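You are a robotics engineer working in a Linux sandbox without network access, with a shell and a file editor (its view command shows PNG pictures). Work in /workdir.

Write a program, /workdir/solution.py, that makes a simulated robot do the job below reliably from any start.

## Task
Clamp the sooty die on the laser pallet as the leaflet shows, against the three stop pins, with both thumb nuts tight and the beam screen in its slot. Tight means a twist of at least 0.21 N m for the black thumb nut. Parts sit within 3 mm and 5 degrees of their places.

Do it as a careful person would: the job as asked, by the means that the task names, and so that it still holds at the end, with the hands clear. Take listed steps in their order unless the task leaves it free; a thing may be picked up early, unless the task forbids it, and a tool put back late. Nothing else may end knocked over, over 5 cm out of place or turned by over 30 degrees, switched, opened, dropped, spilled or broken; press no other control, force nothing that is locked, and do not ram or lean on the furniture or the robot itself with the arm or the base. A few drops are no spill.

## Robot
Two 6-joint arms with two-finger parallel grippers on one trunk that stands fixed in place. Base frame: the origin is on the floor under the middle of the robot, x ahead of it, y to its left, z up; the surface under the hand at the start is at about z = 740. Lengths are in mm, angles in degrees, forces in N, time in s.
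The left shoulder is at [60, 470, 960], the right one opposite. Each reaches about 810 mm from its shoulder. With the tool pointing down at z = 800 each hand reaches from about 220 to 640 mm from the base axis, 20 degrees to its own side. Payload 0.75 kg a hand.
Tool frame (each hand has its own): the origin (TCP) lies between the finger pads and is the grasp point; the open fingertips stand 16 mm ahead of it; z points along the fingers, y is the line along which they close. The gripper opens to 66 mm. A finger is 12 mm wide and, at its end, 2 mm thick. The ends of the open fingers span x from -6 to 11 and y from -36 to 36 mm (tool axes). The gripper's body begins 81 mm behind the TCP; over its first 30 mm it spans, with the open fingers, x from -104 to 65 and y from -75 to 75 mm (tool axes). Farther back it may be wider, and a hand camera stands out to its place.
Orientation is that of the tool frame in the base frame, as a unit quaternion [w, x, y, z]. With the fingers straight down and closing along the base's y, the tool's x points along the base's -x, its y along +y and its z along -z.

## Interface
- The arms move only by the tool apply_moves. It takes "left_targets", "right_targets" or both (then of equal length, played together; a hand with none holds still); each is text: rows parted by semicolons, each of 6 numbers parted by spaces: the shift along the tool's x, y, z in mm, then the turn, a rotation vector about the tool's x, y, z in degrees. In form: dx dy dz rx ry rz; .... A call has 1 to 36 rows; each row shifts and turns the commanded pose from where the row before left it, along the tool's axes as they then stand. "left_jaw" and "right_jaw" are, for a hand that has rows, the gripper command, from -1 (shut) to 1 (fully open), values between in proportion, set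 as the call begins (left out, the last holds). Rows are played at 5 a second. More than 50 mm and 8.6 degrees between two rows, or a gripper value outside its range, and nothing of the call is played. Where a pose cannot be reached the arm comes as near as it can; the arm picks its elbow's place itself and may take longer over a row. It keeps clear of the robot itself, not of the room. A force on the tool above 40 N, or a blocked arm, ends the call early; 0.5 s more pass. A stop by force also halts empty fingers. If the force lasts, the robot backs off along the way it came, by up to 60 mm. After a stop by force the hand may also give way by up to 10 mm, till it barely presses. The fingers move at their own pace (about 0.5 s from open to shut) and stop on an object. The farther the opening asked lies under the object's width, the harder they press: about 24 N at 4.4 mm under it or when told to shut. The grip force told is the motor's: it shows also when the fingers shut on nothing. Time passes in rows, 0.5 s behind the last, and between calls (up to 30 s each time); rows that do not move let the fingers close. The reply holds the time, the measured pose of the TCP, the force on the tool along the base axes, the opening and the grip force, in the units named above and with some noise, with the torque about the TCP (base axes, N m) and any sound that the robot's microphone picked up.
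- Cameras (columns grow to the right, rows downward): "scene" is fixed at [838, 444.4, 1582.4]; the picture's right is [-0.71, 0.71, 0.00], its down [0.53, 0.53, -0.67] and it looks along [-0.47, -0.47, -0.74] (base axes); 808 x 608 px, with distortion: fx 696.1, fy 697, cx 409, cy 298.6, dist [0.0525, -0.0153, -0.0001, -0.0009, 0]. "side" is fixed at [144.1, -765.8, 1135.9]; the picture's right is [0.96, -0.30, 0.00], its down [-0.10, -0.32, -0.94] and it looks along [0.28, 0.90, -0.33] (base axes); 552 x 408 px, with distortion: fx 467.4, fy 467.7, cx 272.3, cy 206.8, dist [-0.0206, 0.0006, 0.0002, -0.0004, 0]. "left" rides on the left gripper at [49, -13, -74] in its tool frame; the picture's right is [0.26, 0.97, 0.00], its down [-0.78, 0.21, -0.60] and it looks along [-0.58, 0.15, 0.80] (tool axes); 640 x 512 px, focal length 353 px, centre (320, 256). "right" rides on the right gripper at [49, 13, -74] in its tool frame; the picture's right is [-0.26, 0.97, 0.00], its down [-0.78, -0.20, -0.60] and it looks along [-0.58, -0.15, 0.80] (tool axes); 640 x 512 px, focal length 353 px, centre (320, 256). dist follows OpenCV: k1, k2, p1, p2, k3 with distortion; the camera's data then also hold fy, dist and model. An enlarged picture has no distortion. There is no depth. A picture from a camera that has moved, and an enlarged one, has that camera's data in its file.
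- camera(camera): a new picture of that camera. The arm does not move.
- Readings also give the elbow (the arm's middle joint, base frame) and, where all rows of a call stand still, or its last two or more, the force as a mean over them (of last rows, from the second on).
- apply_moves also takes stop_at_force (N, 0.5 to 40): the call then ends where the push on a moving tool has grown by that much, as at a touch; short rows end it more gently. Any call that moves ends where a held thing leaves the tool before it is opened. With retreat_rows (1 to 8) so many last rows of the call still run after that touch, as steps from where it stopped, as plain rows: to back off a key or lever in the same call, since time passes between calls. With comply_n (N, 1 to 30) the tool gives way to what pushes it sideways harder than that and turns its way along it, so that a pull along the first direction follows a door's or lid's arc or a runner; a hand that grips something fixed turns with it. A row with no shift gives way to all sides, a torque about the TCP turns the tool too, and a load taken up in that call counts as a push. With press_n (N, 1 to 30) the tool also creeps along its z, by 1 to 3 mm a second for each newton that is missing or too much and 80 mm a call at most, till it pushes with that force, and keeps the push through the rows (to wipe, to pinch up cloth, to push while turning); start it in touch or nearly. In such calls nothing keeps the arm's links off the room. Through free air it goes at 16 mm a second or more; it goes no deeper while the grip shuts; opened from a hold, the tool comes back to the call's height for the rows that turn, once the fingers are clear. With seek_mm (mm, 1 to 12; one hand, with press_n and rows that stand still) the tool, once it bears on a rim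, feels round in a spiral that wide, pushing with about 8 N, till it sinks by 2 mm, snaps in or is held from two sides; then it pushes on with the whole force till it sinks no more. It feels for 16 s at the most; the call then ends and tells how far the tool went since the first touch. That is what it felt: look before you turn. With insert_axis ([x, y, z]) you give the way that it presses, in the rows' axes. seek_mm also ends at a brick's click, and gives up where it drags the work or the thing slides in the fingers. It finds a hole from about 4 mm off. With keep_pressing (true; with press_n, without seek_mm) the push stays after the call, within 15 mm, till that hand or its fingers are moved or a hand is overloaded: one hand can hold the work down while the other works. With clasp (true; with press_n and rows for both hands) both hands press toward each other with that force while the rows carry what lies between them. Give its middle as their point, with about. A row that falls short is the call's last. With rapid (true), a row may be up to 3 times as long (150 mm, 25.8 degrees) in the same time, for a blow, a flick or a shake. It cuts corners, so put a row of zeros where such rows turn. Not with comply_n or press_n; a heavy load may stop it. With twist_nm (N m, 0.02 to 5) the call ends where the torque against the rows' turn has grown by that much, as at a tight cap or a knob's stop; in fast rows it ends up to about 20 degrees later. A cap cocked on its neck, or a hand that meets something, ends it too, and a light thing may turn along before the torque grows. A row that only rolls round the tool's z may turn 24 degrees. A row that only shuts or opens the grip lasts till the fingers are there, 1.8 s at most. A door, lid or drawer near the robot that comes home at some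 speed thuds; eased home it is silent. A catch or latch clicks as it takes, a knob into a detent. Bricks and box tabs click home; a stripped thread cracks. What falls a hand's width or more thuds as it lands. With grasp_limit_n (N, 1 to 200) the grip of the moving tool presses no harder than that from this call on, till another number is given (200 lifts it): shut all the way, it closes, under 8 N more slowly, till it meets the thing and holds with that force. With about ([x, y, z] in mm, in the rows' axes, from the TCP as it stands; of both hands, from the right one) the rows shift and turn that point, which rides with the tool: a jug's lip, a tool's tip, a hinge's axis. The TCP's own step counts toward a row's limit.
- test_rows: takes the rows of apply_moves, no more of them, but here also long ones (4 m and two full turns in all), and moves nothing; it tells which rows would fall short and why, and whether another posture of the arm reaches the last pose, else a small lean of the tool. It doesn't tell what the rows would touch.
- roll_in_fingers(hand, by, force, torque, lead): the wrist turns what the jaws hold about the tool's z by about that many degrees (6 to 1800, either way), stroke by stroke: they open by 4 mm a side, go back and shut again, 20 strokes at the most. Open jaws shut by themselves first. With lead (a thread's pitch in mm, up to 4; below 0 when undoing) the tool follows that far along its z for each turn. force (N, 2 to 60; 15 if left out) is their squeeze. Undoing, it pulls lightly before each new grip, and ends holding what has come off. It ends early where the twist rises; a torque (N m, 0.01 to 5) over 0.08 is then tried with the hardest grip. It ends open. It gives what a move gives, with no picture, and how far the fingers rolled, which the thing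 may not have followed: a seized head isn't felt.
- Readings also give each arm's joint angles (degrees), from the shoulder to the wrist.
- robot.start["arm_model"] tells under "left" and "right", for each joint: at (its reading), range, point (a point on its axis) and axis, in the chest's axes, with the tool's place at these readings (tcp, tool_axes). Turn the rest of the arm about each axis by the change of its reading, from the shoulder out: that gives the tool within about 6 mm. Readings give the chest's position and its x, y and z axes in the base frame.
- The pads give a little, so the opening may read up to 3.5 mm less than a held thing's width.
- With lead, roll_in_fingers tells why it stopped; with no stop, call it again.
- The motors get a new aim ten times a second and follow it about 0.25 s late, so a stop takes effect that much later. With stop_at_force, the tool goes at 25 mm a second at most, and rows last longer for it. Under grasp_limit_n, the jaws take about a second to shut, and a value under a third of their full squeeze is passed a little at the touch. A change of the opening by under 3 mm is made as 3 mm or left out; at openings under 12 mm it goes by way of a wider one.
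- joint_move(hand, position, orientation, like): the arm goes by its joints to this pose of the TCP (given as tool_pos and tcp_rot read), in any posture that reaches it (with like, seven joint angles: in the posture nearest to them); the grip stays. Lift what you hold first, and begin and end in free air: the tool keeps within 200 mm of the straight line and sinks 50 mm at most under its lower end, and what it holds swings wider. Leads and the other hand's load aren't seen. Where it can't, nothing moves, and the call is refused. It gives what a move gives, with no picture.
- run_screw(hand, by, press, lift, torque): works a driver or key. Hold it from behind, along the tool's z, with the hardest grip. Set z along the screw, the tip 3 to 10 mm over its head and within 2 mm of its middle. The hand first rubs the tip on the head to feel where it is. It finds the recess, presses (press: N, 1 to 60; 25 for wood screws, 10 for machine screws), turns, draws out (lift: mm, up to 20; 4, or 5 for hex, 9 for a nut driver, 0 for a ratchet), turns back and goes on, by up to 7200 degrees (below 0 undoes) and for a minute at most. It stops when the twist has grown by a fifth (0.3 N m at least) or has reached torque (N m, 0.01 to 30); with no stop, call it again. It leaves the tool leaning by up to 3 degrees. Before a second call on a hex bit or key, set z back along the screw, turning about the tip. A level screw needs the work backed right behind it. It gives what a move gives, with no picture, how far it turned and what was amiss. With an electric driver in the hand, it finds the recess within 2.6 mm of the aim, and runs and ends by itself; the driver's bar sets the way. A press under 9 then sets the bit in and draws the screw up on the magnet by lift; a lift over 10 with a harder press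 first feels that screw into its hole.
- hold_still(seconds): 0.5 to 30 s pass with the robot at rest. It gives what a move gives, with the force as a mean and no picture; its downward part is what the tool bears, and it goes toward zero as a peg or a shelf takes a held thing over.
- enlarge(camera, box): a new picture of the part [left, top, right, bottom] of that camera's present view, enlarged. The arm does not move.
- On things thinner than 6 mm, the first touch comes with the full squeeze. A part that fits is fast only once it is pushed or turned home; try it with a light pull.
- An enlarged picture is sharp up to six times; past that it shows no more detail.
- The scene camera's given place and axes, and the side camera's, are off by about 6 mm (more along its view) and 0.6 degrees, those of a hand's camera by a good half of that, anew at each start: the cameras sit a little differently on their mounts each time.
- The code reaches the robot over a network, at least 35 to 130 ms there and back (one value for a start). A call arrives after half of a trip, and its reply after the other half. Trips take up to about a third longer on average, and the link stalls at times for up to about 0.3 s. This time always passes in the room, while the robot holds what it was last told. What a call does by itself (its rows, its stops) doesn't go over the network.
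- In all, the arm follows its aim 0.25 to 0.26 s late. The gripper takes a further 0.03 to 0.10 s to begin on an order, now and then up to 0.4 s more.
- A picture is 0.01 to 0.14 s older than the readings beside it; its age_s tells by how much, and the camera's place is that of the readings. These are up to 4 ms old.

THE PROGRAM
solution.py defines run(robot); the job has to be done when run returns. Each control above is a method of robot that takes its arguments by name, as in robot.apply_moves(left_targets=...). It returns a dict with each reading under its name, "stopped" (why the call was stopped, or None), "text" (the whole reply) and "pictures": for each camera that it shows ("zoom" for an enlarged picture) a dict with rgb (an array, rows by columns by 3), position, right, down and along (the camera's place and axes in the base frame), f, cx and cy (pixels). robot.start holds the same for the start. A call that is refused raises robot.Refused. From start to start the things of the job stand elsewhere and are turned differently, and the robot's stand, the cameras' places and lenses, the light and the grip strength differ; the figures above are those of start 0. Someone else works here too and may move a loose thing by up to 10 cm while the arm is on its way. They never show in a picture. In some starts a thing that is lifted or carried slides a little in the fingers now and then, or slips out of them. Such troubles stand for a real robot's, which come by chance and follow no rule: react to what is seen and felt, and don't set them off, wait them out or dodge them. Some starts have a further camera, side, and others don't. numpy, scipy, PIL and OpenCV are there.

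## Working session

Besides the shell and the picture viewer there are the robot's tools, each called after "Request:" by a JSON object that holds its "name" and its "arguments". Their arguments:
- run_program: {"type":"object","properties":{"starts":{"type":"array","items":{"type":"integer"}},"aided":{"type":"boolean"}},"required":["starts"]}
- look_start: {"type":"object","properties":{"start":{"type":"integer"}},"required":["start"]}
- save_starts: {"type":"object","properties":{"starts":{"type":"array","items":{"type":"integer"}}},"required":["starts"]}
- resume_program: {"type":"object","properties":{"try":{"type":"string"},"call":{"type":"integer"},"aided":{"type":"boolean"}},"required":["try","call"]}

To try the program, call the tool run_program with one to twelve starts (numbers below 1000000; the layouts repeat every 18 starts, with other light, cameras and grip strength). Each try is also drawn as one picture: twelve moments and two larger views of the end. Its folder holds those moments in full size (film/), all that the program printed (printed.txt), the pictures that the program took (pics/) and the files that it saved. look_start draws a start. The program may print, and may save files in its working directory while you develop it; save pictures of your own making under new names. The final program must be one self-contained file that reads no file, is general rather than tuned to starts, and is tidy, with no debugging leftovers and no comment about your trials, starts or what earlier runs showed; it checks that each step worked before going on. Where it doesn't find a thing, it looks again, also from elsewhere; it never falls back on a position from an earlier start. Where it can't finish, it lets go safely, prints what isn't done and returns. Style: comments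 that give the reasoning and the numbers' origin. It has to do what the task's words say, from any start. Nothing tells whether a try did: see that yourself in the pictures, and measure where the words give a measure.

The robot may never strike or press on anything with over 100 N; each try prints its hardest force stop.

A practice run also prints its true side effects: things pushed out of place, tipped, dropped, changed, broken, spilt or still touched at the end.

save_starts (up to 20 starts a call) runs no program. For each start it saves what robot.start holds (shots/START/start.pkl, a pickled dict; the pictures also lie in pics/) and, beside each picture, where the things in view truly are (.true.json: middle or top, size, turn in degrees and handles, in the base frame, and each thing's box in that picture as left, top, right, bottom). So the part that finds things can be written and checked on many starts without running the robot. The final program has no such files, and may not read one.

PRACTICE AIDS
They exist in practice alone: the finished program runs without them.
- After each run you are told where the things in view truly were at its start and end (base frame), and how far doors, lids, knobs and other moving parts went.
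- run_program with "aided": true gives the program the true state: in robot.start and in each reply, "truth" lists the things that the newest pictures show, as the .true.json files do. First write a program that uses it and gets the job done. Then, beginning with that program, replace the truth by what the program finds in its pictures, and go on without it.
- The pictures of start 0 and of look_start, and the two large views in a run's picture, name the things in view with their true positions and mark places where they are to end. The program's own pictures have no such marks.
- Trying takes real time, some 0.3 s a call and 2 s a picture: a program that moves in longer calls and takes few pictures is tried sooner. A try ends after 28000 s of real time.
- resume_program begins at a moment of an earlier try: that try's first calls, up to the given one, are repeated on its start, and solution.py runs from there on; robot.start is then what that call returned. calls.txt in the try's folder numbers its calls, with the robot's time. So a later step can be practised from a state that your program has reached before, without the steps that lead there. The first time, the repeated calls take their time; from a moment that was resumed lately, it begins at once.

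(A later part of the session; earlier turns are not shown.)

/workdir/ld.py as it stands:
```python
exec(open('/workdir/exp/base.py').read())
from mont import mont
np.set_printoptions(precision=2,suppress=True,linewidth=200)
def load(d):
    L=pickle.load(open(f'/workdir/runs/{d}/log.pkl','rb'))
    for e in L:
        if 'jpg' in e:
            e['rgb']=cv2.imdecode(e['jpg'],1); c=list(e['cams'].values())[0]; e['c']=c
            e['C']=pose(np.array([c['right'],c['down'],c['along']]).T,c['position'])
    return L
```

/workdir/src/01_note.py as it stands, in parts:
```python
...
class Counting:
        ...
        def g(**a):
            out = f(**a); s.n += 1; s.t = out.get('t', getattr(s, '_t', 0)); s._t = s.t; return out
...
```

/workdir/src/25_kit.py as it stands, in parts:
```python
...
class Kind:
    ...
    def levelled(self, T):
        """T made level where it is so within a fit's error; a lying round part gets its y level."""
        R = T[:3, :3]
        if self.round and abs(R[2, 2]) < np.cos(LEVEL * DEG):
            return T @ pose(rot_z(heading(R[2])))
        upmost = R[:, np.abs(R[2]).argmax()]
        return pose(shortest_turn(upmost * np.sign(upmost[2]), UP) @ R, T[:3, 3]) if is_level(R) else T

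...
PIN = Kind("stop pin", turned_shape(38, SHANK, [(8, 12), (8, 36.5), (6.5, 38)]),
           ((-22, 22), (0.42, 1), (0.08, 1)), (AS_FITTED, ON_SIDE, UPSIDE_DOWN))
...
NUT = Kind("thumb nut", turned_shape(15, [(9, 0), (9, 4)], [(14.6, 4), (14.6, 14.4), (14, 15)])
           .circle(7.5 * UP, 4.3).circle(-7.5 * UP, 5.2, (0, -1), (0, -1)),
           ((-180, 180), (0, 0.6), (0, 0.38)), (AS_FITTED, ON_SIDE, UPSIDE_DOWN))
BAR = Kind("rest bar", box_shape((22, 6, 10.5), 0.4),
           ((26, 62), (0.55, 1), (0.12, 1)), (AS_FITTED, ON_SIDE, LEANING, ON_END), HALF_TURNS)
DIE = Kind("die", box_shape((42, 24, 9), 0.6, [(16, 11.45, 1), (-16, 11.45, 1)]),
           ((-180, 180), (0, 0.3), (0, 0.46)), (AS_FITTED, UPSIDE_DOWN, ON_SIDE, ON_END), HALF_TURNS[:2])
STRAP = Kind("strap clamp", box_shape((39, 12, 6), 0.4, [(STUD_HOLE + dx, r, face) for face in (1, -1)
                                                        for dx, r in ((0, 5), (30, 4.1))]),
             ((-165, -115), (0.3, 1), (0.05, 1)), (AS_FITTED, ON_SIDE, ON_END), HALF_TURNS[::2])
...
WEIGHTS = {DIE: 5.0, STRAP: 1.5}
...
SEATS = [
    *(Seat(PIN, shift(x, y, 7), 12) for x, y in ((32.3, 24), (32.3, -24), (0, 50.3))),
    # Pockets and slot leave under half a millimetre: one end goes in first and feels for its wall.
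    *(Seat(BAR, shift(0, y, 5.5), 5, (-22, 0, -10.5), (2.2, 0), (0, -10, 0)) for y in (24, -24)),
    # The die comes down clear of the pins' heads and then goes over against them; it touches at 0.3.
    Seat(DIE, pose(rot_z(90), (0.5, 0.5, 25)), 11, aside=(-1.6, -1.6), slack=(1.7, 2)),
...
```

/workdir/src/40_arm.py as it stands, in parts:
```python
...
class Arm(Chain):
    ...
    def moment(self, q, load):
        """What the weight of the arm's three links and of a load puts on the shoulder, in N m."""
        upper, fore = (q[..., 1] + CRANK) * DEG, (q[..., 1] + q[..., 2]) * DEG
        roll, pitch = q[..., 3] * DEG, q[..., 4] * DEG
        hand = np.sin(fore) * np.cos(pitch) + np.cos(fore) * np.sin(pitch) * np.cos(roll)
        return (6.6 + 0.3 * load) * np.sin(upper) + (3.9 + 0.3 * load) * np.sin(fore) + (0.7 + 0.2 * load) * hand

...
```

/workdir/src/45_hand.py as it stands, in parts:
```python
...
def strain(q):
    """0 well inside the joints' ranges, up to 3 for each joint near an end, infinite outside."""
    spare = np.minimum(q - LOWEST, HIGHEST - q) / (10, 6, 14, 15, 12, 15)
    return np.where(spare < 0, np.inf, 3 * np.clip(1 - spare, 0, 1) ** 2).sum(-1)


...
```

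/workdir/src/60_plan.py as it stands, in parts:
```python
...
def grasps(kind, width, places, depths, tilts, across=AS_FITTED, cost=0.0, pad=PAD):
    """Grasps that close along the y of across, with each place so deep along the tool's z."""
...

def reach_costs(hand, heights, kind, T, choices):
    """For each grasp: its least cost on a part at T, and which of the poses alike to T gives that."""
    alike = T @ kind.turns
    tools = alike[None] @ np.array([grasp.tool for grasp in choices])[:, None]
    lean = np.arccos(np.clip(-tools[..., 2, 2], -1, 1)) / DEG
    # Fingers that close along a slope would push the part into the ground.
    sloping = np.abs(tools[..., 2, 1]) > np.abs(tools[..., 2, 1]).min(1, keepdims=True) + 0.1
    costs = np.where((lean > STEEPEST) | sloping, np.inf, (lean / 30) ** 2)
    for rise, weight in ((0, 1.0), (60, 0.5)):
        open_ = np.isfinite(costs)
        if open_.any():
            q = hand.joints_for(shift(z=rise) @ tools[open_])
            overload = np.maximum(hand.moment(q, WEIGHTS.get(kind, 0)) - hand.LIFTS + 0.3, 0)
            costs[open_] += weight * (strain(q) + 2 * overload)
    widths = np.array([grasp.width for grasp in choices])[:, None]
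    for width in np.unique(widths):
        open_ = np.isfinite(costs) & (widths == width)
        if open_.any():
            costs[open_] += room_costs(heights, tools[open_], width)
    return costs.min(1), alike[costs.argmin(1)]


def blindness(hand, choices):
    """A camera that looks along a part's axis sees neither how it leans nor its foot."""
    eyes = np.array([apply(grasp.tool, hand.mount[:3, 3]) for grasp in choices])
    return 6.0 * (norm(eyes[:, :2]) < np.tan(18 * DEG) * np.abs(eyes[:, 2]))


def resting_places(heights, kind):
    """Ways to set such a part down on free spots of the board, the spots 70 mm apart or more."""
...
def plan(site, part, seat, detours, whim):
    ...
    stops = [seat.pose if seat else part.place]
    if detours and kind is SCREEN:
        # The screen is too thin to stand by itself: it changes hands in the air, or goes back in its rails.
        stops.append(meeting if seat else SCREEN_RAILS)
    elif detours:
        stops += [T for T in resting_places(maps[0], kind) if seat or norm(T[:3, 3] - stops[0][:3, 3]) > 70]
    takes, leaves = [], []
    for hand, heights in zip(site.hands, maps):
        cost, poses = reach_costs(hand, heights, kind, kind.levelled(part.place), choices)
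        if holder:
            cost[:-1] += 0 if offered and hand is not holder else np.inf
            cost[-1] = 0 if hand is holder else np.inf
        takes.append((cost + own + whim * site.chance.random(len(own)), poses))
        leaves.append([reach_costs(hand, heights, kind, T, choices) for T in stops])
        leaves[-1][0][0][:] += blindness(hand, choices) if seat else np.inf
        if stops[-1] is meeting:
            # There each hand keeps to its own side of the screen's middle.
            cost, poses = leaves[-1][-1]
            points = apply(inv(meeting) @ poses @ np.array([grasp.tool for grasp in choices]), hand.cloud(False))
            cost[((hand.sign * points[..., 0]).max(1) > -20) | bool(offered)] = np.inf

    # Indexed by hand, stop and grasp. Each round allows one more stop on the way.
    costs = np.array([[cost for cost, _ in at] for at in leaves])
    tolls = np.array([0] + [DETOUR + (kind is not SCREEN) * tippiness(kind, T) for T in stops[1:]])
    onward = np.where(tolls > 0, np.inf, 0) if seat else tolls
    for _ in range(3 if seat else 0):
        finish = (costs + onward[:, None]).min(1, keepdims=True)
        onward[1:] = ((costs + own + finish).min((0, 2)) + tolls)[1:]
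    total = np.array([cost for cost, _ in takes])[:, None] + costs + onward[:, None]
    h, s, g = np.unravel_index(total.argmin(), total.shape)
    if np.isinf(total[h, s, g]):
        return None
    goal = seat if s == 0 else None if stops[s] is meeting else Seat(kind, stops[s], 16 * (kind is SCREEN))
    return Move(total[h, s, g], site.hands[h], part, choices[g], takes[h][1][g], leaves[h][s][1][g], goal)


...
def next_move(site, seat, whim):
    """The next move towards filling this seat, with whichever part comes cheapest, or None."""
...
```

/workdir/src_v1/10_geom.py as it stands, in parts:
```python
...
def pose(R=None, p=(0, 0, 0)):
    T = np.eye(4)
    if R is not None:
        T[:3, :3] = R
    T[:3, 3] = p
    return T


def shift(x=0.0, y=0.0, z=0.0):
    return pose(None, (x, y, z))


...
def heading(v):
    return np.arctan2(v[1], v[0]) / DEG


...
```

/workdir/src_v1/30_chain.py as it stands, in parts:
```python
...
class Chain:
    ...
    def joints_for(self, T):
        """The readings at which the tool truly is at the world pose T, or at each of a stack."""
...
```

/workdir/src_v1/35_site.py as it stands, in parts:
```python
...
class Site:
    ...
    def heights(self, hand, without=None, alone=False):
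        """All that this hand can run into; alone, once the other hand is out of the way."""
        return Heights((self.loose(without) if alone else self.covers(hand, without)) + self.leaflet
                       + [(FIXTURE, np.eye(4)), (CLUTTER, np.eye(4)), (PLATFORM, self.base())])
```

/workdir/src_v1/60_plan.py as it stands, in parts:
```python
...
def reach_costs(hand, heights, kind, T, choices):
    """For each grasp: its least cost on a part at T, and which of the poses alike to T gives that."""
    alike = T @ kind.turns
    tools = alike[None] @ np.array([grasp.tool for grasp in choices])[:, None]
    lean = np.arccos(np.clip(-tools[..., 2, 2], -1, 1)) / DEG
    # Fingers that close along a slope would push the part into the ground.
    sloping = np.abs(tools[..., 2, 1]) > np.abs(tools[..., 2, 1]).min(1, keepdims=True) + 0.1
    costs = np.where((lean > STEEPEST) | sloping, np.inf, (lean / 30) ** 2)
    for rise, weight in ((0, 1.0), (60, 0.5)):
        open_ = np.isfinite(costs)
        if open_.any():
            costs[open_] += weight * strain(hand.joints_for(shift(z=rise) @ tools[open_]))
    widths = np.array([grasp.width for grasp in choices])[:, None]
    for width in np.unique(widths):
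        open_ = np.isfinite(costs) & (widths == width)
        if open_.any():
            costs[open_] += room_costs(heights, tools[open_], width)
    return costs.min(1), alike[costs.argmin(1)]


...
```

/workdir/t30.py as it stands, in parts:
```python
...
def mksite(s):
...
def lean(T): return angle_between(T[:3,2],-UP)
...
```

```bash
cd /workdir; cat src/70_work* src/80_job*
```

```text
# ---------------------------------------------------------------------------
# Handling parts. Each step is measured in the hand's own pictures, against the
# part or the pallet, so that the arm's model has to be right only over centimetres.
# ---------------------------------------------------------------------------

PINCH = np.array([PAD, 0, 12])      # amid the pads, in the tool's frame
# Where to aim, in turn, if a part catches on a rim: the holes take it from about 1 mm off.
NUDGES = [(0, 0), (0, 0), (0.6, 0.6), (-0.6, -0.6), (0.6, -0.6), (-0.6, 0.6)]
TWIST = 0.30        # N m: the task's 0.21 and a margin for the reading; the pads slip at about 0.55
TURN_STEP = 7.5     # degrees in a row; the robot allows 8.6


class Worker(Hand):
    def measure(self, part, doubts, pivot=None):
        """Fit a part to an enlarged picture of where it is thought to be. Gives fit and picture.

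        A rounded edge shows as two lines, so one picture tells a part's distance only to a few
        millimetres. Of the doubts, the narrowest first, a wider one has to fit clearly better.
        """
        zoom = self.look(part.place[:3, 3], 2 * norm(part.kind.half) + 18)
        best = Fit(part.place)
        for doubt in doubts:
            fit = locate([zoom], part.kind.shape, part.place, doubt, self.hiding(part), pivot)
            note("fit", part.kind.name, fit.share, fit.count, step_between(part.place, fit.pose), fit.pose[:3, 3])
            if not best.good or fit.merit > 1.25 * best.merit:
                best = fit
        note("measure", part.kind.name, best.share, best.count, step_between(part.place, best.pose), best.pose[:3, 3])
        snap(part.kind.name, zoom, [(part.kind.shape, best.pose)], self.hiding(part))
        return best, zoom

    def hiding(self, part=None):
        return self.site.covers(self, part) + [(FIXTURE, np.eye(4))]

    def over(self, T):
        """A pose over T at which the hand can open wide, higher than a post that was moved there."""
        heights, points = self.site.heights(self), apply(T, self.cloud())
        rise = max(45, 38 - points[:, 2].min())
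        while heights.gap(points + rise * UP, 9) < 6 and rise < 150:
            rise += 5
        return shift(z=rise) @ T

    def roomy_opening(self, T, part, width):
        """The widest of some openings at which the fingers have room at T."""
        heights = self.site.heights(self, part)
        for opening in np.minimum(width + np.array([20, 14]), FULL_OPENING):
            wide, narrow = (heights.gap(apply(T, finger_points(o)), 3) for o in (opening, width + PLAY))
            if wide > min(narrow, 3) - 0.3:
                return opening
        return width + PLAY

    def holding(self, width):
        """The pads give, so the opening reads up to 3.5 mm less than the width between them."""
        return max(width - 5, 2.5) < self.opening < width + 2

    def find_again(self, part, expected, view=None):
        """The part's pose as this hand sees it, alike to the expected one. With a wide view, it
        may also turn out to lie the other way round."""
        kind, far = part.kind, 3 if view else 1.5
        fit, zoom = self.measure(part, [(far, far, 0.6, 0.8, 0.8, far + 1), (3, 3, 3, 4, 4, 5)], shift(*part.place[:3, 3]))
        if view and not part.holder:
            other = confirm(view, zoom, kind, [part.pose], self.hiding(part))
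            fit = other if other.good and (other.merit > 1.15 * fit.merit or not fit.good) else fit
        if not fit.good:
            if not part.holder:
                self.site.lose(part)
            raise Trouble(f"the {kind.name} is not where it was")
        T = kind.nearest_alike(kind.levelled(fit.pose), expected)
        if not part.holder:
            part.seen_at(fit.pose)
            if any(np.greater(kind.difference(expected, T), (4, 7))):
                raise Trouble(f"the {kind.name} lies otherwise than thought")
        return T

    def pick(self, part, grasp, expected):
        self.travel(self.over(expected @ grasp.tool), FULL_OPENING)
        seen = self.find_again(part, expected, self.take_view())
        T = seen @ grasp.tool
        opening = self.roomy_opening(T, part, grasp.width)
        self.glide(shift(z=32) @ T, 15, opening=opening)
        self.settle(shift(z=32) @ T, PINCH, 1.5, 3, 1.5, 3)
        self.glide(T, 7)
        # Someone may have moved it meanwhile; and from here it is seen against the fingers.
        seen = self.find_again(part, seen)
        self.settle(seen @ grasp.tool, PINCH, 1.0, 1.2, 1.5, 4)
        self.grip(0)
        note("shut", self.opening, self.force)
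        if not self.holding(grasp.width):
            self.grip(opening)
            raise Trouble(f"the fingers did not get the {part.kind.name}")
        if part.holder:
            part.holder.let_go()
        self.part, self.hold, self.width, part.holder = part, inv(self.tool) @ seen, grasp.width, self
        self.load = WEIGHTS.get(part.kind, 0.0)
        # Slowly out of a ring, the rails or a hole.
        self.glide(shift(z=24) @ self.tool, 6, rest=False, learn=False)

    def watch(self, part):
        """Measure a long part from the side: from over its end neither its height nor its pitch shows."""
        if self.watching is not part:
            middle = part.place[:3, 3]
            off = wrap(heading(part.place[:3, 1]) - self.outward(middle), 180)
            self.look_from(middle * (1, 1, 0.5), 230, 35, facing=self.outward(middle) + off - np.clip(off, -20, 20))
            self.watching = part
        self.take_view(PALLET)
        # Pocket, slot or pads fix where it is across its length.
        return self.measure(part, [(2, 0.1, 2.5, 0.7, 4, 0.7), (8, 0.2, 8, 1, 12, 1)])[0]

    def check_hold(self):
        """See how the part sits in the fingers: it can slide along the pads and swing between them."""
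        part = self.part
        doubts = [(0.5, 1.5, 0.5, 2, 0.8, 2), (2.5, 1.5, 2.5, 2, 5, 2), (6, 1.5, 8, 3, 20, 3)]
        if part.kind is SCREEN:
            # This hand's camera sees the screen edge on, so it tells only what the other can't.
            watched, doubts = self.site.other(self).watch(part), [(0.1, 1.5, 0.1, 2, 0.1, 2)]
            if watched.good:
                self.hold = inv(self.tool) @ watched.pose
        fit, _ = self.measure(part, doubts, self.tool @ shift(*PINCH))
        if fit.good:
            self.hold = inv(self.tool) @ fit.pose
        return watched.good if part.kind is SCREEN else fit.good

    def hover(self, seat, S):
        """The tool's pose with the part well over its place S, and over that place's neighbours."""
        gap = self.site.heights(self, self.part).gap(apply(S, self.part.kind.skin), 5)
        return shift(z=max(seat.entry + 18, 6 - gap)) @ S @ inv(self.hold)

    def lower(self, seat, S):
        """Lower the part to S step by step. Tells if it got there."""
        T = S @ inv(self.hold)
        lead = apply(inv(T), seat.lead)
        first, *steps = (motion @ T for motion in seat.way_in())
        if seat.rock.any():
            # The raised end comes down wide of the pin beside it.
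            self.glide(shift(*-2.5 * seat.aside, 7) @ first, 8, rest=False, learn=False)
        self.glide(first, 8)
        self.settle(first, lead, 0.6 if seat.entry else 1.5, 1.5, 0.7, 5)
        for step in steps:
            self.follow([self.joints_for(step)], rest=False, learn=False)
            height, wished = (apply(E, lead)[2] - seat.lead[2] for E in (self.tool, step))
            note("down", wished, apply(self.tool, lead) - seat.lead, self.force)
            # In free air the arm trails by 3 mm at most; 5.5 mm press with about 3 N.
            if height - wished > 5.5 or max(height, wished) < 0:
                break
        # The lowest rim that a part can catch on is that of a pocket, 5 mm up.
        return height < 2.8 or not seat.entry

    def let_go(self):
        """Open, and go straight up."""
        part = self.part
        opening = self.roomy_opening(self.tool, part, self.width)
        part.pose, part.holder, self.part, self.load = part.place, None, None, 0.0
        self.follow([self.q], learn=False)
        self.grip(opening)
        T = self.tool
        self.glide(shift(z=24) @ T, 6, rest=False, learn=False)
        self.glide(self.over(T), 12)

    def put_in(self, seat, S):
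        """Bring the held part down into the seat, at S or a pose alike. Gives that pose."""
        part, kind = self.part, self.part.kind
        self.travel(self.hover(seat, S))
        for nudge in NUDGES:
            self.take_view(PALLET if seat in SEATS else FIXTURE)
            if not self.check_hold() and seat.entry:
                raise Trouble(f"the {kind.name} is not seen in the fingers")
            meant = self.true_pose(self.joints_for(self.hover(seat, S))) @ self.hold
            if seat.entry and kind.difference(meant, part.place)[1] > 5:
                # It has swung in the fingers: the hand has to stand otherwise, if there is room for that.
                grasp = Grasp(inv(self.hold), self.width)
                cost, poses = reach_costs(self, self.site.heights(self, part), kind, seat.pose, [grasp])
                if np.isinf(cost[0]):
                    raise Trouble(f"the {kind.name} has slid in the fingers")
                S = poses[0]
                self.travel(self.hover(seat, S))
                self.take_view(PALLET)
            S = kind.nearest_alike(S, part.place)
            if self.lower(seat, shift(*nudge) @ S):
                return S
            self.glide(shift(z=seat.entry + 6) @ self.tool, 6, rest=False, learn=False)
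            self.glide(self.hover(seat, S), 8)
        raise Trouble(f"{seat} does not go in")

    def set_down(self, seat, S):
        part, kind, site = self.part, self.part.kind, self.site
        S = self.put_in(seat, S)
        self.let_go()
        part.pose = S
        self.grip(FULL_OPENING)
        if seat.rock.any():
            fit = (site.other(self) if kind is SCREEN else self).watch(part)
        else:
            self.take_view(PALLET if seat in SEATS else FIXTURE)
            fit, _ = self.measure(part, [(1.5, 1.5, 0.6, 1.5, 1.5, 2), (3, 3, 4, 5, 5, 5)], shift(*S[:3, 3]))
        if not fit.good:
            site.lose(part)
            raise Trouble(f"the {kind.name} is not where it was set down")
        site.record(part, fit.pose)
        note("PLACED", kind.name, part.seat, step_between(seat.pose, kind.nearest_alike(fit.pose, seat.pose)))
        # The pallet is not fastened, and creeps by fractions of a millimetre when it is worked on.
        for hand in site.hands:
            hand.spread[6:8, 6:8] += 0.3 ** 2 * np.eye(2)

    def carry_out(self, move):
        note("MOVE", self.side, move.part.kind.name, move.cost, move.seat, move.start[:3, 3], self.joints_for(move.start @ move.grasp.tool), self.joints_for(move.end @ move.grasp.tool))
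        other = self.site.other(self)
        if not other.part:
            other.park()
        if not self.part:
            self.pick(move.part, move.grasp, move.start)
        other.park()
        if move.seat:
            self.set_down(move.seat, move.end)
        else:
            self.travel(move.end @ inv(self.hold))
            self.take_view()
            if not self.check_hold():
                raise Trouble(f"the {move.part.kind.name} is not seen in the fingers")
            self.settle(move.end @ inv(self.hold), PINCH, 1.5, 2, 1.5, 3)
            other.park()

    def recover(self):
        """After a trouble: note a part that is gone from the fingers, and get a known command."""
        if self.part:
            self.grip(0)
            if not self.holding(self.width):
                self.site.lose(self.part)
                self.part.holder, self.part, self.load = None, None, 0.0
        if not self.aim_known:
            self.parked = False
            self.park()

    def sweep(self, nut):
        """The longest turn that this hand can give a nut in one stroke, as tool poses round its middle."""
        heights, best = self.site.heights(self, nut, alone=True), []
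        home = shift(*nut.pose[:2, 3], NUT_HOME)
        for lean in (0, 10, 20, 30, 40):
            # Clockwise from above; the tips reach just under the rim's middle.
            tools = np.array([pose(pointing_down(self.outward(home[:3, 3]) + a, lean), (0, 0, lean / 12 - 0.5))
                              @ shift(-PAD, 0, -16) for a in np.arange(120, -121, -TURN_STEP)])
            free = (strain(self.joints_for(home @ tools)) < 1.2) & (room_costs(heights, home @ tools, 36) < 2.5)
            for is_free, run in itertools.groupby(range(len(tools)), key=lambda k: free[k]):
                run = tools[list(run)]
                if is_free and len(run) > len(best) + 1:
                    best = run
        return best

    def stroke(self, nut, sweep):
        """Grip the nut, turn it, let go and come back. Gives the angle, and if the twist ended it."""
        fit, _ = self.measure(nut, [(1, 1, 2.5, 1.5, 1.5, 1)])
        middle = shift(*(fit.pose if fit.good else nut.pose)[:3, 3])
        self.glide(middle @ sweep[0], 8)
        self.settle(middle @ sweep[0], PINCH, 1.2, 1.2, 1.5, 3)
        self.grip(0)
        if not self.holding(29.5):
            self.grip(44)
            raise Trouble("the fingers did not get the thumb nut")
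        sinks = np.arange(len(sweep)) * TURN_STEP / 360 * THREAD_PITCH
        path = np.array([self.joints_for(shift(z=-z) @ middle @ T) for z, T in zip(sinks, sweep)])
        try:
            self.follow(path[1:], rest=False, learn=False, twist_nm=TWIST)
        except Trouble:
            pass        # a stop is what the last strokes are meant to end in
        stopped, at = self.reply["stopped"] or "", norm(path - self.q).argmin()
        note("stroke", at * TURN_STEP, middle[2, 3], stopped, self.force, self.reply[self.side + "_torque"], self.opening, apply(self.tool, PINCH), self.q - path[at])
        self.grip(44)
        nut.pose = shift(*nut.pose[:2, 3], max(middle[2, 3] - sinks[at], NUT_HOME))
        rise = 30 if stopped else 0
        if stopped:
            self.glide(shift(z=rise) @ self.tool, 8, learn=False)
            self.reset_aim()
        self.follow([self.joints_for(shift(z=rise) @ middle @ T) for T in sweep[at::-1]])
        return at * TURN_STEP, "torque grew" in stopped

    def screw_down(self, nut, sweep, tight):
        """Run the nut down to the strap. Tight, till two strokes in a row end at the twist, the second at once."""
        self.site.other(self).park()
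        self.travel(self.over(shift(*nut.pose[:3, 3]) @ sweep[0]), FULL_OPENING)
        self.take_view(PALLET)
        self.grip(44)
        was_twisted = False
        # The thread takes 6.4 turns; a hand that slips on the rim needs more.
        for _ in range(int(11 * 360 / TURN_STEP / (len(sweep) - 1)) + 4):
            turned, twisted = self.stroke(nut, sweep)
            left = nut.pose[2, 3] - NUT_HOME
            # Higher up than two turns, a twist is the joints' friction, not the strap.
            twisted = twisted and left < 2 * THREAD_PITCH
            if twisted and was_twisted and turned < 35 or not tight and (twisted or left < THREAD_PITCH):
                return True
            was_twisted = twisted
        return False
# ---------------------------------------------------------------------------
# The job.
# ---------------------------------------------------------------------------

SMALL, LARGE = (PIN, BAR, POST, NUT), (STRAP, SCREEN, DIE)
# The kit board keeps the small parts to the pallet's left and the large ones to its right.
USUAL_SPOTS = [((-130, 50), (NUT,)), ((-90, 190), SMALL), ((-50, 330), SMALL), ((60, 330), SMALL),
               ((60, 200), SMALL), ((-160, -20), (NUT,)), ((-165, 140), (NUT,)),
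               ((-100, -130), LARGE), ((-10, -250), LARGE), ((-100, -250), LARGE)]
EVERYWHERE = [(x, y) for y in range(420, -381, -115) for x in (-160, -40, 80)]


class Job:
    def __init__(self, robot):
        self.site = Site()
        self.hands = self.site.hands = [Worker(robot, side, self.site) for side in ("left", "right")]
        self.tight = []

    def get_ready(self):
        left, right = self.hands
        for hand in self.hands:
            # The hands start high over the table, so they can go straight apart.
            hand.follow(list(np.linspace(hand.q, hand.parking, 12)[1:]), learn=False)
            hand.reset_aim()
            hand.parked = True
        views = left.get_ready()
        left.park()
        right.base = left.stand()
        views += right.get_ready()
        # Each hand's first and last view look out over the pallet.
        T = find_leaflet([view for k, view in enumerate(views) if k % 4 in (0, 3) and view.calibrated])
        note("leaflet", None if T is None else step_between(np.eye(4), T))
        if T is not None:
            self.site.leaflet = [(LEAFLET, T)]

    def look_for(self, spot, kinds, thorough=False, roll=0):
        """Look at a spot of the table with the nearer hand, and note the missing parts seen there."""
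        site, point = self.site, np.r_[spot[:2], -15.0]
        if not any(map(site.lacks, kinds)):
            return
        free = [hand for hand in self.hands if not hand.part]
        hand = min(free, key=lambda hand: norm(point - apply(hand.stand(), hand.shoulder)))
        site.other(hand).park()
        hand.look_from(point, 270, 15, roll)
        view = hand.take_view()
        note("LOOK", hand.side, spot, [k.name for k in kinds if site.lacks(k)])
        snap("wide", view, site.loose())
        for kind in filter(site.lacks, kinds):
            # The pallet's holes and reflections look like parts, which lie there only after a drop.
            known = site.loose() + site.leaflet + ([] if thorough else [(PALLET, np.eye(4))])
            guesses = suggest(view.without(known), kind, point, 170)[:5]
            seats = [(1, [seat.pose]) for seat in site.empty_seats() if thorough and seat.kind is kind]
            for score, poses in seats + guesses:
                middle = poses[0][:3, 3]
                taken = any(norm(middle - T[:3, 3]) < 14 for _, T in site.loose())
                if score < (0.3 if thorough else 0.42) or taken or not in_full_view(view, kind, poses[0]):
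                    continue
                zoom = hand.look(middle, 2 * norm(kind.half) + 26)
                fit = (locate([zoom], kind.shape, poses[0], (2, 2, 4, 4, 4, 4), hand.hiding()) if score == 1
                       else confirm(view, zoom, kind, poses, hand.hiding()))
                note("candidate", kind.name, score, fit.share, fit.count, fit.pose[:3, 3], fit.pose[:3, 2])
                if fit.share > 0.3: snap("cand", zoom, [(kind.shape, fit.pose)], hand.hiding())
                if fit.good and fit.count > 100:
                    site.record(Part(kind), fit.pose)
                if not site.lacks(kind):
                    break

    def find_missing(self, needed):
        """Search till all parts are found: where they were, where they belong, then everywhere."""
        site, kinds = self.site, SMALL + LARGE
        if not (site.clues or site.lacks(needed)):
            return
        # A thing that someone moves goes up to 100 mm.
        ring = [np.zeros(3)] + [rot_z(a) @ (85, 0, 0) for a in range(0, 360, 60)]
        looks = [(clue + step, kinds, True) for step in ring for clue in site.clues]
        looks += USUAL_SPOTS + [(spot, kinds, True, 50) for spot, kinds in USUAL_SPOTS]
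        looks += [(spot, kinds, True, roll) for roll in (0, -50) for spot in EVERYWHERE]
        for look in looks:
            try:
                self.look_for(*look)
            except Trouble as trouble:
                self.recover(trouble)
        site.clues = []
        if site.lacks(needed):
            raise Hopeless(f"a {needed.name} is nowhere to be found")

    def recover(self, trouble):
        print("Trouble:", trouble)
        note("TROUBLE", trouble)
        for hand in self.hands:
            try:
                hand.recover()
            except Trouble as more:
                print("Trouble:", more)

    def fill(self, seat):
        troubles = 0
        for _ in range(16):
            try:
                self.find_missing(seat.kind)
                if seat not in self.site.empty_seats():
                    return
                move = next_move(self.site, seat, min(troubles, 3))
                if move is None:
                    raise Hopeless(f"no hand can bring {seat}")
                move.hand.carry_out(move)
            except Trouble as trouble:
                troubles += 1
                self.recover(trouble)
        raise Hopeless(f"{seat} keeps going wrong")

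    def screw_down(self, nut, tight):
        for _ in range(3):
            try:
                hand, sweep = max(((hand, hand.sweep(nut)) for hand in self.hands), key=lambda pair: len(pair[1]))
                note("SWEEP", hand.side, len(sweep), nut.pose[:3, 3], tight)
                if len(sweep) > 4 and hand.screw_down(nut, sweep, tight):
                    self.tight += [nut] * tight
                    return
            except Trouble as trouble:
                self.recover(trouble)
        raise Hopeless("a thumb nut does not get tight")

    def work(self):
        self.get_ready()
        for seat in SEATS[:-1]:
            checkpoint(self)
            self.fill(seat)
        # A toe presses the die outside its bar, so one strap tightened alone would tip it.
        first, second = (part for part in self.site.parts if part.kind is NUT)
        for nut, tight in ((first, False), (second, True), (first, True)):
            checkpoint(self)
            self.screw_down(nut, tight)
        checkpoint(self)
        self.fill(SEATS[-1])

    def leave(self):
        """Set down what a hand still holds, and take both hands away."""
        for hand in self.hands:
            for _ in range(3):
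                try:
                    move = plan(self.site, hand.part, None, True, 1) if hand.part else None
                    if move:
                        move.hand.carry_out(move)
                    hand.park()
                    break
                except Trouble as trouble:
                    self.recover(trouble)

    def report(self):
        undone = [f"{seat} is not in place" for seat in self.site.empty_seats()]
        undone += ["a thumb nut is not tight"] * (2 - len(self.tight))
        print("Not done: " + "; ".join(undone) if undone else "Done: all parts seen in place, both nuts tight.")


def run(robot):
    job = Job(Counting(robot))
    try:
        job.work()
    except (Hopeless, Trouble) as reason:
        print("Giving up:", reason)
        note("GIVE UP", reason)
    job.leave()
    job.report()
```

```bash
cd /workdir; cat t30.py; cat t44.py; cat dv.py; time python t30.py 0 1 2 3 4 5 6 7 8 9 10 11 12 13 14 15 16 17 2>&1 | tail -80
```

```text
exec(open('/workdir/dv.py').read())
import re,time,sys
lay={}
for l in open('all_truth.txt'):
    if l.startswith('START'): s=int(l.split()[1]); lay[s]=[]
    else:
        m=re.match(r'\s+(.*?) \[(.*?)\] (\S+) (\S+)',l)
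        if m: lay[s].append((m[1],np.array(eval(m[2]),float),float(m[3]),float(m[4])))
class Rb: pass
def mksite(s):
    rb=Rb(); rb.start={'pictures':{}}
    for h,y in (('left',430),('right',-430)): rb.start.update({h+'_tcp_rot':[0,0,1,0],h+'_tool_pos':[290,y,1010],h+'_gripper_width':66,h+'_wrist_force':[0,0,0]})
    for h,y in (('left',430),('right',-430)):
        C=pose(rot_y(180),(290,y,1010))@MN[h]; rb.start['pictures'][h]=dict(rgb=np.zeros((8,8,3)),f=353,cx=320,cy=256,position=C[:3,3],right=C[:3,0],down=C[:3,1],along=C[:3,2])
    site=Site(); site.hands=[Hand(rb,h,site) for h in('left','right')]
    P=[c for n,c,y,t in lay[s] if n=='laser pallet'][0].copy(); P[2]=772
    for h in site.hands: h.base=shift(*-P)
    site.leaflet=[(LEAFLET,shift(130,0,TABLE_TOP))]
    for n,c,y,t in lay[s]:
        if n in KN:
            k=KN[n]
            R=rot_z(y+90)@(rot_y(t) if 0<t<60 else rot_x(t)) if k is BAR else rot_z(y)@rot_x(t)
            if k is DIE or k is STRAP or k is SCREEN: R=rot_z(y)
            c=c-P
            if t in(0,90,180): c[2]=round((c[2]-k.foot(R)+32)/4)*4-32+k.foot(R)
            site.record(Part(k),pose(R,c))
        if 'leaflet' in n: site.leaflet=[(LEAFLET,pose(rot_z(y+90),np.r_[(c-P)[:2],TABLE_TOP])@shift(-96.5))]
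    return site,P
def lean(T): return angle_between(T[:3,2],-UP)
if __name__=='__main__':
  for s in map(int,sys.argv[1:]):
    site,P=mksite(s); t0=time.time(); out=[]
    for seat in SEATS:
        for n in range(5):
            m=next_move(site,seat,0)
            if m is None: out.append('!!NONE '+str(seat)); break
            out.append('%s%s %.0f(%.0f>%.0f)%s'%(m.hand.side[0].upper(),seat.kind.name[-4:].strip(),m.cost,lean(m.start@m.grasp.tool),lean(m.end@m.grasp.tool),'' if m.seat is seat else '@%d,%d'%tuple(m.end[:2,3])))
            p=m.part; p.holder=None
            for h in site.hands: h.part=None
            if m.seat is seat: p.pose=m.end@shift(z=-8*(seat.kind is NUT)); p.seat=seat; break
            p.pose=m.end
            if seat.kind is SCREEN: h=m.hand; p.holder=h; h.part=p; h.hold=inv(m.grasp.tool); h.width=6; h.q=h.joints_for(m.end@m.grasp.tool); h.opening=6
    print(s,P[:2],'%.0fs'%(time.time()-t0),'; '.join(o for o in out if '@' in o or 'NONE' in o or float(o.split()[1].split('(')[0])>3),flush=True)
exec(open('t30.py').read().split("if __name__")[0])
def G(q): return 8.1*np.sin((q[...,1]+11.2)*DEG)+5.4*np.sin((q[...,1]+q[...,2])*DEG)+1.7*np.sin((q[...,1]+q[...,2]+q[...,4])*DEG)
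seat=SEATS[5]
ch=grasps(DIE,48,[(0,0,0)],(11,),(-10,0,10,20,30,40,50))
for s in range(18):
    site,P=mksite(s); die=[p for p in site.parts if p.kind is DIE][0]
    for k,p in enumerate([p for p in site.parts if p.kind is PIN]): p.pose=SEATS[k].pose
    for k,p in enumerate([p for p in site.parts if p.kind is BAR]): p.pose=SEATS[3+k].pose
    print(s,P[:2],die.pose[:3,3],heading(die.pose[:3,0]).round())
    for h in site.hands:
        H=site.heights(h,die,True)
        for nm,T in(('pick',die.pose),('seat',seat.pose)):
            c,PP=reach_costs(h,H,DIE,T,ch)
            if np.isfinite(c).any(): print('   ',h.side[0],nm,' '.join('%4.1f/%4.1f'%(G(h.joints_for(A@g.tool)),x) if np.isfinite(x) else '    -    ' for x,A,g in zip(c,PP,ch)))
exec(open('/workdir/ld.py').read())
import glob,os
_rowf=row
for f in sorted(glob.glob('/workdir/src/*.py')): exec(open(f).read())
from scipy.spatial import cKDTree
exec(open('/workdir/dv2.py').read())
0 [424.  30.] 9s Rdie 5(20>20)
1 [474.  80.] 11s Ldie 13(40>40); Rreen 7(50>50)
2 [474. -20.] 18s Lpin 4(30>30); Lbar 20(0>0)@-124,220; Lbar 13(45>45)@-124,-20; Rdie 6(20>20); Lpost 8(10>10)@-124,-20; Rlamp 4(30>30)
3 [424.  80.] 11s Rdie 9(10>10)@-124,-10; Rreen 4(30>30)
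4 [474.  80.] 17s Lpin 9(30>60); Rdie 13(20>20)@-124,0; Rreen 7(50>50)
5 [424.  80.] 15s Rdie 13(0>0)@-40,-190; Ldie 8(30>30); Rreen 4(30>30)
6 [474.  80.] 15s Rdie 20(20>20)@-40,-180; Ldie 12(40>40); Rreen 7(50>50)
7 [474.  30.] 16s Rdie 12(20>20)@-124,10; Ldie 4(20>20); Lpost 4(40>40); Lnut 17(40>50)@-112,210; Lnut 5(40>50); Rreen 4(40>40)
8 [424. 130.] 12s Rdie 10(0>0)@-40,-190; Ldie 5(30>30); Rreen 6(50>50)
9 [424.  30.] 11s Rdie 5(20>20)
10 [474.  80.] 13s Lpin 6(30>60); Ldie 14(40>40); Rreen 7(50>50)
11 [474.  30.] 37s Lpin 6(30>60); Lbar 8(0>0)@-124,0; Rdie 10(30>30); Lpost 4(40>40); Lnut 12(0>0)@-124,0; Rnut 5(40>50); Lnut 12(0>0)@-124,0; Rnut 5(40>50); Rreen 4(40>40)
12 [524.  30.] 32s Lpin 13(20>20)@-112,210; Lpin 5(40>50); Lbar 5(30>30); Rdie 27(40>50)@-112,20; Ldie 12(60>30); Lpost 9(0>0)@-112,0; Rlamp 7(0>0)@-124,-40; Rreen 14(40>40)@-134,-30; Lreen 5(40>40)
13 [424.  80.] 17s Rdie 13(0>0)@-40,-190; Ldie 8(30>30); Lpost 12(0>0)@-124,70; Rpost 5(40>50); Rreen 4(30>30)
14 [424. 130.] 11s Rdie 10(0>0)@-40,-190; Ldie 5(30>30); Rreen 6(50>50)
15 [524.  80.] 15s Rdie 33(10>10)@-40,-240; Rdie 27(40>50)@-100,-20; Ldie 8(60>30); Lpost 6(40>40); Rlamp 4(40>40); Rreen 14(40>40)@-134,-80
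16 [474.  80.] 12s Rdie 15(20>20)@-124,-10; Rreen 7(50>50)
17 [424. -70.] 31s Lpin 7(0>0)@-124,50; Lpin 12(0>0)@-112,260; Lpin 5(40>50); Lbar 7(0>0)@-124,50; Lpost 8(0>0)@-124,50
real	5m4.501s
user	4m9.533s
sys	0m8.985s
```

```bash
cd /workdir; python - <<'E'
import re
s=open('src/60_plan.py').read()
s=s.replace('''def reach_costs(hand, heights, kind, T, choices):
    """For each grasp: its least cost on a part at T, and which of the poses alike to T gives that."""''','''def reach_costs(hand, heights, kind, T, choices, lifting=False):
    """For each grasp: its least cost on a part at T, and which of the poses alike to T gives that."""''')
s=s.replace('''            overload = np.maximum(hand.moment(q, WEIGHTS.get(kind, 0)) - hand.LIFTS + 0.3, 0)
            costs[open_] += weight * (strain(q) + 2 * overload)
''','''            overload = np.maximum(hand.moment(q, WEIGHTS.get(kind, 0)) - hand.LIFTS, 0)
            costs[open_] += weight * (strain(q) + overload * (2.5 if lifting else 0.7))
''')
s=s.replace("kind.levelled(part.place), choices)\n        if holder:","kind.levelled(part.place), choices, True)\n        if holder:")
open('src/60_plan.py','w').write(s)
E
cat > t49.py <<'E'
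exec(open('t30.py').read().split("if __name__")[0])
seat=SEATS[5]
for s in map(int,sys.argv[1:]):
    site,P=mksite(s); out=[]
    for k,p in enumerate([p for p in site.parts if p.kind is PIN]): p.pose=SEATS[k].pose; p.seat=SEATS[k]
    for k,p in enumerate([p for p in site.parts if p.kind is BAR]): p.pose=SEATS[3+k].pose; p.seat=SEATS[3+k]
    for n in range(5):
        m=next_move(site,seat,0); h=m.hand
        G=lambda T: h.moment(h.joints_for(T@m.grasp.tool),5)
        out.append('%s %.0f lean %.0f>%.0f G %.1f>%.1f %s'%(h.side[0].upper(),m.cost,lean(m.start@m.grasp.tool),lean(m.end@m.grasp.tool),G(m.start),G(m.end),'' if m.seat is seat else '@%d,%d,%d'%tuple(m.end[:3,3])))
        if m.seat is seat: break
        m.part.pose=m.end
    print(s,P[:2],'; '.join(out),flush=True)
E
(python t49.py 0 1 2 3 4 5 6 7 8 > o1.txt 2>&1 &) ; python t49.py 9 10 11 12 13 14 15 16 17 > o2.txt 2>&1; sleep 5; cat o1.txt o2.txt
```

```text
0 [424.  30.] R 2 lean 20>20 G 9.5>13.0 
1 [474.  80.] R 12 lean 40>40 G 11.6>13.9 
2 [474. -20.] R 3 lean 20>20 G 8.6>12.9 
3 [424.  80.] R 7 lean 10>10 G 9.9>12.7 @-124,-10,-11; L 0 lean 0>0 G 10.4>11.7 
4 [474.  80.] R 8 lean 20>20 G 11.8>13.0 @-124,0,-11; L 1 lean 0>0 G 10.7>12.5 
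5 [424.  80.] R 9 lean 0>0 G 10.2>10.8 @-40,-190,-11; R 6 lean 30>30 G 11.3>13.5 
6 [474.  80.] R 15 lean 20>20 G 10.3>11.5 @-40,-180,-11; R 12 lean 40>40 G 11.4>13.9 
7 [474.  30.] R 8 lean 10>10 G 10.1>12.3 @-124,0,-11; L 2 lean 10>10 G 11.7>13.0 
8 [424. 130.] R 7 lean 0>0 G 11.0>11.8 @-40,-180,-11; L 4 lean 30>30 G 12.4>10.1 
9 [424.  30.] R 2 lean 20>20 G 9.1>13.0 
10 [474.  80.] R 14 lean 0>0 G 11.5>11.7 @-40,-180,-11; R 12 lean 40>40 G 11.4>13.9 
11 [474.  30.] R 6 lean 30>30 G 8.9>13.4 
12 [524.  30.] R 22 lean 40>50 G 10.2>12.0 @-112,20,21; L 7 lean 60>30 G 12.1>13.3 
13 [424.  80.] R 9 lean 0>0 G 10.2>10.8 @-40,-190,-11; R 6 lean 30>30 G 11.3>13.5 
14 [424. 130.] R 7 lean 0>0 G 11.0>11.8 @-40,-180,-11; L 4 lean 30>30 G 12.4>10.1 
15 [524.  80.] R 28 lean 0>0 G 11.8>11.8 @-40,-240,-11; R 22 lean 40>50 G 10.4>13.1 @-100,-20,21; L 6 lean 60>30 G 10.8>12.6 
16 [474.  80.] R 10 lean 20>20 G 11.8>13.2 @-124,-10,-11; L 1 lean 0>0 G 11.0>12.5 
17 [424. -70.] R 1 lean 20>20 G 9.3>11.3 
```

```bash
cd /workdir; python - <<'E'
s=open('src/60_plan.py').read()
s=s.replace("def reach_costs(hand, heights, kind, T, choices, lifting=False):","def reach_costs(hand, heights, kind, T, choices):")
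s=s.replace('''            q = hand.joints_for(shift(z=rise) @ tools[open_])
            overload = np.maximum(hand.moment(q, WEIGHTS.get(kind, 0)) - hand.LIFTS, 0)
            costs[open_] += weight * (strain(q) + overload * (2.5 if lifting else 0.7))
''','''            costs[open_] += weight * strain(hand.joints_for(shift(z=rise) @ tools[open_]))
''')
s=s.replace('''def blindness(hand, choices):''','''def overloads(hand, kind, poses, choices):
    """By how many N m the part at each of these poses is too much for the shoulder to raise."""
    q = hand.joints_for(poses @ np.array([grasp.tool for grasp in choices]))
    return np.maximum(hand.moment(q, WEIGHTS.get(kind, 0)) - hand.LIFTS, 0)


def blindness(hand, choices):''')
s=s.replace("kind.levelled(part.place), choices, True)\n        if holder:","kind.levelled(part.place), choices)\n        cost += 4 * overloads(hand, kind, poses, choices)\n        if holder:")
s=s.replace('''    costs = np.array([[cost for cost, _ in at] for at in leaves])
''','''    # A load that the shoulder can't raise it can still lower, only less nimbly.
    heavy = np.array([[overloads(hand, kind, poses, choices) for _, poses in at] for hand, at in zip(site.hands, leaves)])
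    costs = np.array([[cost for cost, _ in at] for at in leaves]) + heavy
''')
s=s.replace("((costs + own + finish).min((0, 2)) + tolls)[1:]","((costs + 3 * heavy + own + finish).min((0, 2)) + tolls)[1:]")
open('src/60_plan.py','w').write(s)
E
(python t49.py 0 1 2 3 4 5 6 7 8 > o1.txt 2>&1 &) ; python t49.py 9 10 11 12 13 14 15 16 17 > o2.txt 2>&1; sleep 5; cat o1.txt o2.txt; grep -A16 "START 5$" all_truth.txt;  grep -A16 "START 15$" all_truth.txt
```

```text
0 [424.  30.] R 2 lean 20>20 G 9.5>13.0 
1 [474.  80.] R 12 lean 40>40 G 11.6>13.9 
2 [474. -20.] R 3 lean 20>20 G 8.6>12.9 
3 [424.  80.] R 7 lean 10>10 G 9.9>12.7 @-124,-10,-11; L 0 lean 0>0 G 10.4>11.7 
4 [474.  80.] R 8 lean 20>20 G 11.8>13.0 @-124,0,-11; L 1 lean 0>0 G 10.7>12.5 
5 [424.  80.] R 12 lean 0>0 G 10.2>10.0 @-40,-240,-11; R 6 lean 30>30 G 9.1>13.5 
6 [474.  80.] R 19 lean 20>20 G 10.3>10.1 @-40,-240,-11; R 12 lean 40>40 G 9.6>13.9 
7 [474.  30.] R 8 lean 10>10 G 10.1>12.3 @-124,0,-11; L 2 lean 10>10 G 11.7>13.0 
8 [424. 130.] R 10 lean 0>0 G 11.0>11.8 @-40,-180,-11; L 4 lean 30>30 G 12.4>10.1 
9 [424.  30.] R 2 lean 20>20 G 9.1>13.0 
10 [474.  80.] R 14 lean 40>40 G 10.3>13.9 
11 [474.  30.] R 6 lean 30>30 G 8.9>13.4 
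12 [524.  30.] R 22 lean 40>50 G 10.2>12.4 @-112,0,21; L 7 lean 60>30 G 11.2>13.3 
13 [424.  80.] R 12 lean 0>0 G 10.2>10.0 @-40,-240,-11; R 6 lean 30>30 G 9.1>13.5 
14 [424. 130.] R 10 lean 0>0 G 11.0>11.8 @-40,-180,-11; L 4 lean 30>30 G 12.4>10.1 
15 [524.  80.] R 28 lean 0>0 G 11.9>11.8 @-40,-240,-11; R 22 lean 40>50 G 10.4>13.1 @-100,-20,21; L 6 lean 60>30 G 10.8>12.6 
16 [474.  80.] R 10 lean 20>20 G 11.8>13.2 @-124,-10,-11; L 1 lean 0>0 G 11.0>12.5 
17 [424. -70.] R 1 lean 20>20 G 9.3>11.3 
```

```bash
cd /workdir; cat > t50.py <<'E'
exec(open('t30.py').read().split("if __name__")[0])
seat=SEATS[5]
for s in map(int,sys.argv[1:]):
    site,P=mksite(s); out=[]
    for k,p in enumerate([p for p in site.parts if p.kind is PIN]): p.pose=SEATS[k].pose; p.seat=SEATS[k]
    for k,p in enumerate([p for p in site.parts if p.kind is BAR]): p.pose=SEATS[3+k].pose; p.seat=SEATS[3+k]
    print(s,P,[(p.kind.name[-4:],p.pose[:2,3].round().tolist(),round(heading(p.pose[:3,0]))) for p in site.parts if p.kind in (NUT,DIE,STRAP)])
    die=[p for p in site.parts if p.kind is DIE][0]
    H=site.heights(site.hands[0],die,True)
    print('  spots',sorted({tuple(T[:2,3].round().astype(int).tolist()) for T in resting_places(H,DIE) if T[2,2]>0.9}))
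    ch=grasps(DIE,48,[(0,0,0)],(11,),(-10,0,10,20,30,40,50))
    for h in site.hands:
        H=site.heights(h,die,True)
        for nm,T in(('pick',die.pose),('seat',seat.pose)):
            c,PP=reach_costs(h,H,DIE,T,ch)
            if np.isfinite(c).any(): print('   ',h.side[0],nm,' '.join('%4.1f/%4.1f'%(h.moment(h.joints_for(A@g.tool),5),x) if np.isfinite(x) else '    -    ' for x,A,g in zip(c,PP,ch)))
E
python t50.py 1 5 6 8 10 12 15
```

```text
1 [474.  80. 772.] [(' nut', [-137.0, 28.0], 51), (' nut', [-75.0, 154.0], -154), ('die', [-28.0, -180.0], 149), ('lamp', [-114.0, -228.0], -90), ('lamp', [-114.0, -95.0], -90)]
  spots [(-124, -20), (-124, 80), (-124, 100), (-124, 200), (-124, 220), (-124, 230), (-124, 280), (-124, 300), (-112, 290), (-40, -290), (-40, -270), (-40, -260), (-40, -240), (-40, -190), (-40, -180), (-40, -160), (-15, -290)]
    l pick     -         -         -         -         -     13.7/ 3.1     -    
    l seat 12.2/ 0.1 12.5/ 0.0 12.3/ 0.1 12.0/ 0.4 11.7/ 3.0 11.5/ 7.1     -    
    r pick 11.8/ 0.6 11.9/ 0.1 12.0/ 0.6 11.7/ 1.2 11.6/ 1.9 11.6/ 2.7     -    
    r seat     -         -         -         -         -     13.9/ 8.5     -    
5 [424.  80. 772.] [(' nut', [-147.0, 114.0], 42), (' nut', [-95.0, 36.0], 25), ('die', [-30.0, -228.0], -90), ('lamp', [-114.0, -228.0], -90), ('lamp', [-114.0, -95.0], -90)]
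  spots [(-124, -20), (-124, 180), (-124, 200), (-124, 240), (-124, 250), (-124, 260), (-112, 170), (-112, 180), (-112, 190), (-112, 250), (-112, 270), (-100, 190), (-40, -290), (-40, -270), (-40, -260), (-40, -240), (-40, -190), (-40, -180), (-40, -160), (-15, -290)]
    l seat 11.3/ 0.1 11.7/ 0.0 12.1/ 0.1 11.1/ 0.4 10.8/ 3.0 10.6/ 7.1     -    
    r pick  9.9/ 0.6 10.2/ 0.1 10.6/ 0.6 11.0/ 1.2     -      9.3/12.7  9.2/13.6
    r seat     -         -         -         -     13.5/ 3.3 13.2/ 4.6     -    
6 [474.  80. 772.] [(' nut', [-144.0, 10.0], -15), (' nut', [-106.0, 116.0], 135), ('die', [1.0, -293.0], 82), ('lamp', [-114.0, -228.0], -90), ('lamp', [-114.0, -95.0], -90)]
  spots [(-124, 60), (-124, 180), (-124, 200), (-112, 250), (-112, 270), (-40, -290), (-40, -270), (-40, -260), (-40, -240), (-40, -190), (-40, -180), (-40, -160), (-15, -290)]
    l seat 12.2/ 0.1 12.5/ 0.0 12.3/ 0.1 12.0/ 0.4 11.7/ 3.0 11.5/ 7.1     -    
    r pick     -         -         -     10.3/ 1.7 10.1/ 3.9  9.9/12.7  9.8/13.6
    r seat     -         -         -         -         -     13.9/ 8.5     -    
8 [424. 130. 772.] [(' nut', [-154.0, 80.0], 123), (' nut', [-132.0, -13.0], -32), ('die', [-30.0, -228.0], -90), ('lamp', [-114.0, -228.0], -90), ('lamp', [-114.0, -95.0], -90)]
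  spots [(-124, 150), (-124, 160), (-124, 280), (-124, 290), (-124, 300), (-112, 150), (-100, 60), (-100, 290), (-40, -290), (-40, -270), (-40, -260), (-40, -240), (-40, -190), (-40, -180), (-40, -160), (-15, -290)]
    l pick     -         -         -         -         -     13.2/12.7     -    
    l seat 10.6/ 0.1 10.9/ 0.0 11.3/ 0.1 11.7/ 0.4 10.1/ 3.0  9.9/ 7.1     -    
    r pick 10.7/ 0.6 11.0/ 0.1 11.4/ 0.6 11.9/ 1.2     -     10.0/12.7  9.8/13.6
10 [474.  80. 772.] [(' nut', [-149.0, 155.0], 109), (' nut', [-114.0, 15.0], -90), ('die', [-56.0, -180.0], 90), ('lamp', [-114.0, -228.0], -90), ('lamp', [-114.0, -95.0], -90)]
  spots [(-124, 70), (-124, 80), (-124, 90), (-124, 260), (-124, 270), (-124, 280), (-124, 290), (-112, 90), (-40, -290), (-40, -270), (-40, -260), (-40, -240), (-40, -190), (-40, -180), (-40, -160), (-15, -290)]
    l pick     -         -         -         -     13.8/ 9.4 13.5/ 4.7     -    
    l seat 12.2/ 0.1 12.5/ 0.0 12.3/ 0.1 12.0/ 0.4 11.7/ 3.0 11.5/ 7.1     -    
    r pick 11.9/ 0.6 11.5/ 0.1 11.1/ 0.6 10.8/ 1.2 10.5/ 1.9 10.3/ 5.2     -    
    r seat     -         -         -         -         -     13.9/ 8.5     -    
12 [524.  30. 772.] [(' nut', [-157.0, -4.0], -173), (' nut', [-114.0, 85.0], -90), ('die', [-28.0, -279.0], 146), ('lamp', [-114.0, -228.0], -90), ('lamp', [-114.0, -95.0], -90)]
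  spots [(-124, 160), (-124, 170), (-124, 300), (-112, 230), (-112, 240), (-100, 0), (-40, -290), (-40, -270), (-40, -260), (-40, -240), (-40, -190), (-40, -180), (-40, -160), (-15, -290)]
    l seat     -         -         -         -     13.3/ 3.1 13.0/ 7.1     -    
    r pick 10.6/ 0.6 10.8/ 0.1 11.1/ 0.6 10.5/ 1.2 10.3/ 1.9 10.2/ 2.7     -    
15 [524.  80. 772.] [(' nut', [-131.0, 17.0], -171), (' nut', [-114.0, 139.0], 109), ('die', [-48.0, -216.0], 102), ('lamp', [-114.0, -228.0], -90), ('lamp', [-114.0, -95.0], -90)]
  spots [(-124, 70), (-124, 200), (-124, 210), (-124, 220), (-124, 230), (-112, 270), (-112, 280), (-112, 290), (-40, -290), (-40, -270), (-40, -260), (-40, -240), (-40, -190), (-40, -180), (-40, -160), (-15, -290)]
    l seat 13.1/ 1.4     -         -     12.9/ 0.4 12.6/ 3.0 12.4/ 7.1     -    
    r pick 12.2/ 0.6 11.9/ 0.1 11.7/ 0.6 11.5/ 1.2 12.6/ 5.4     -         -    
```

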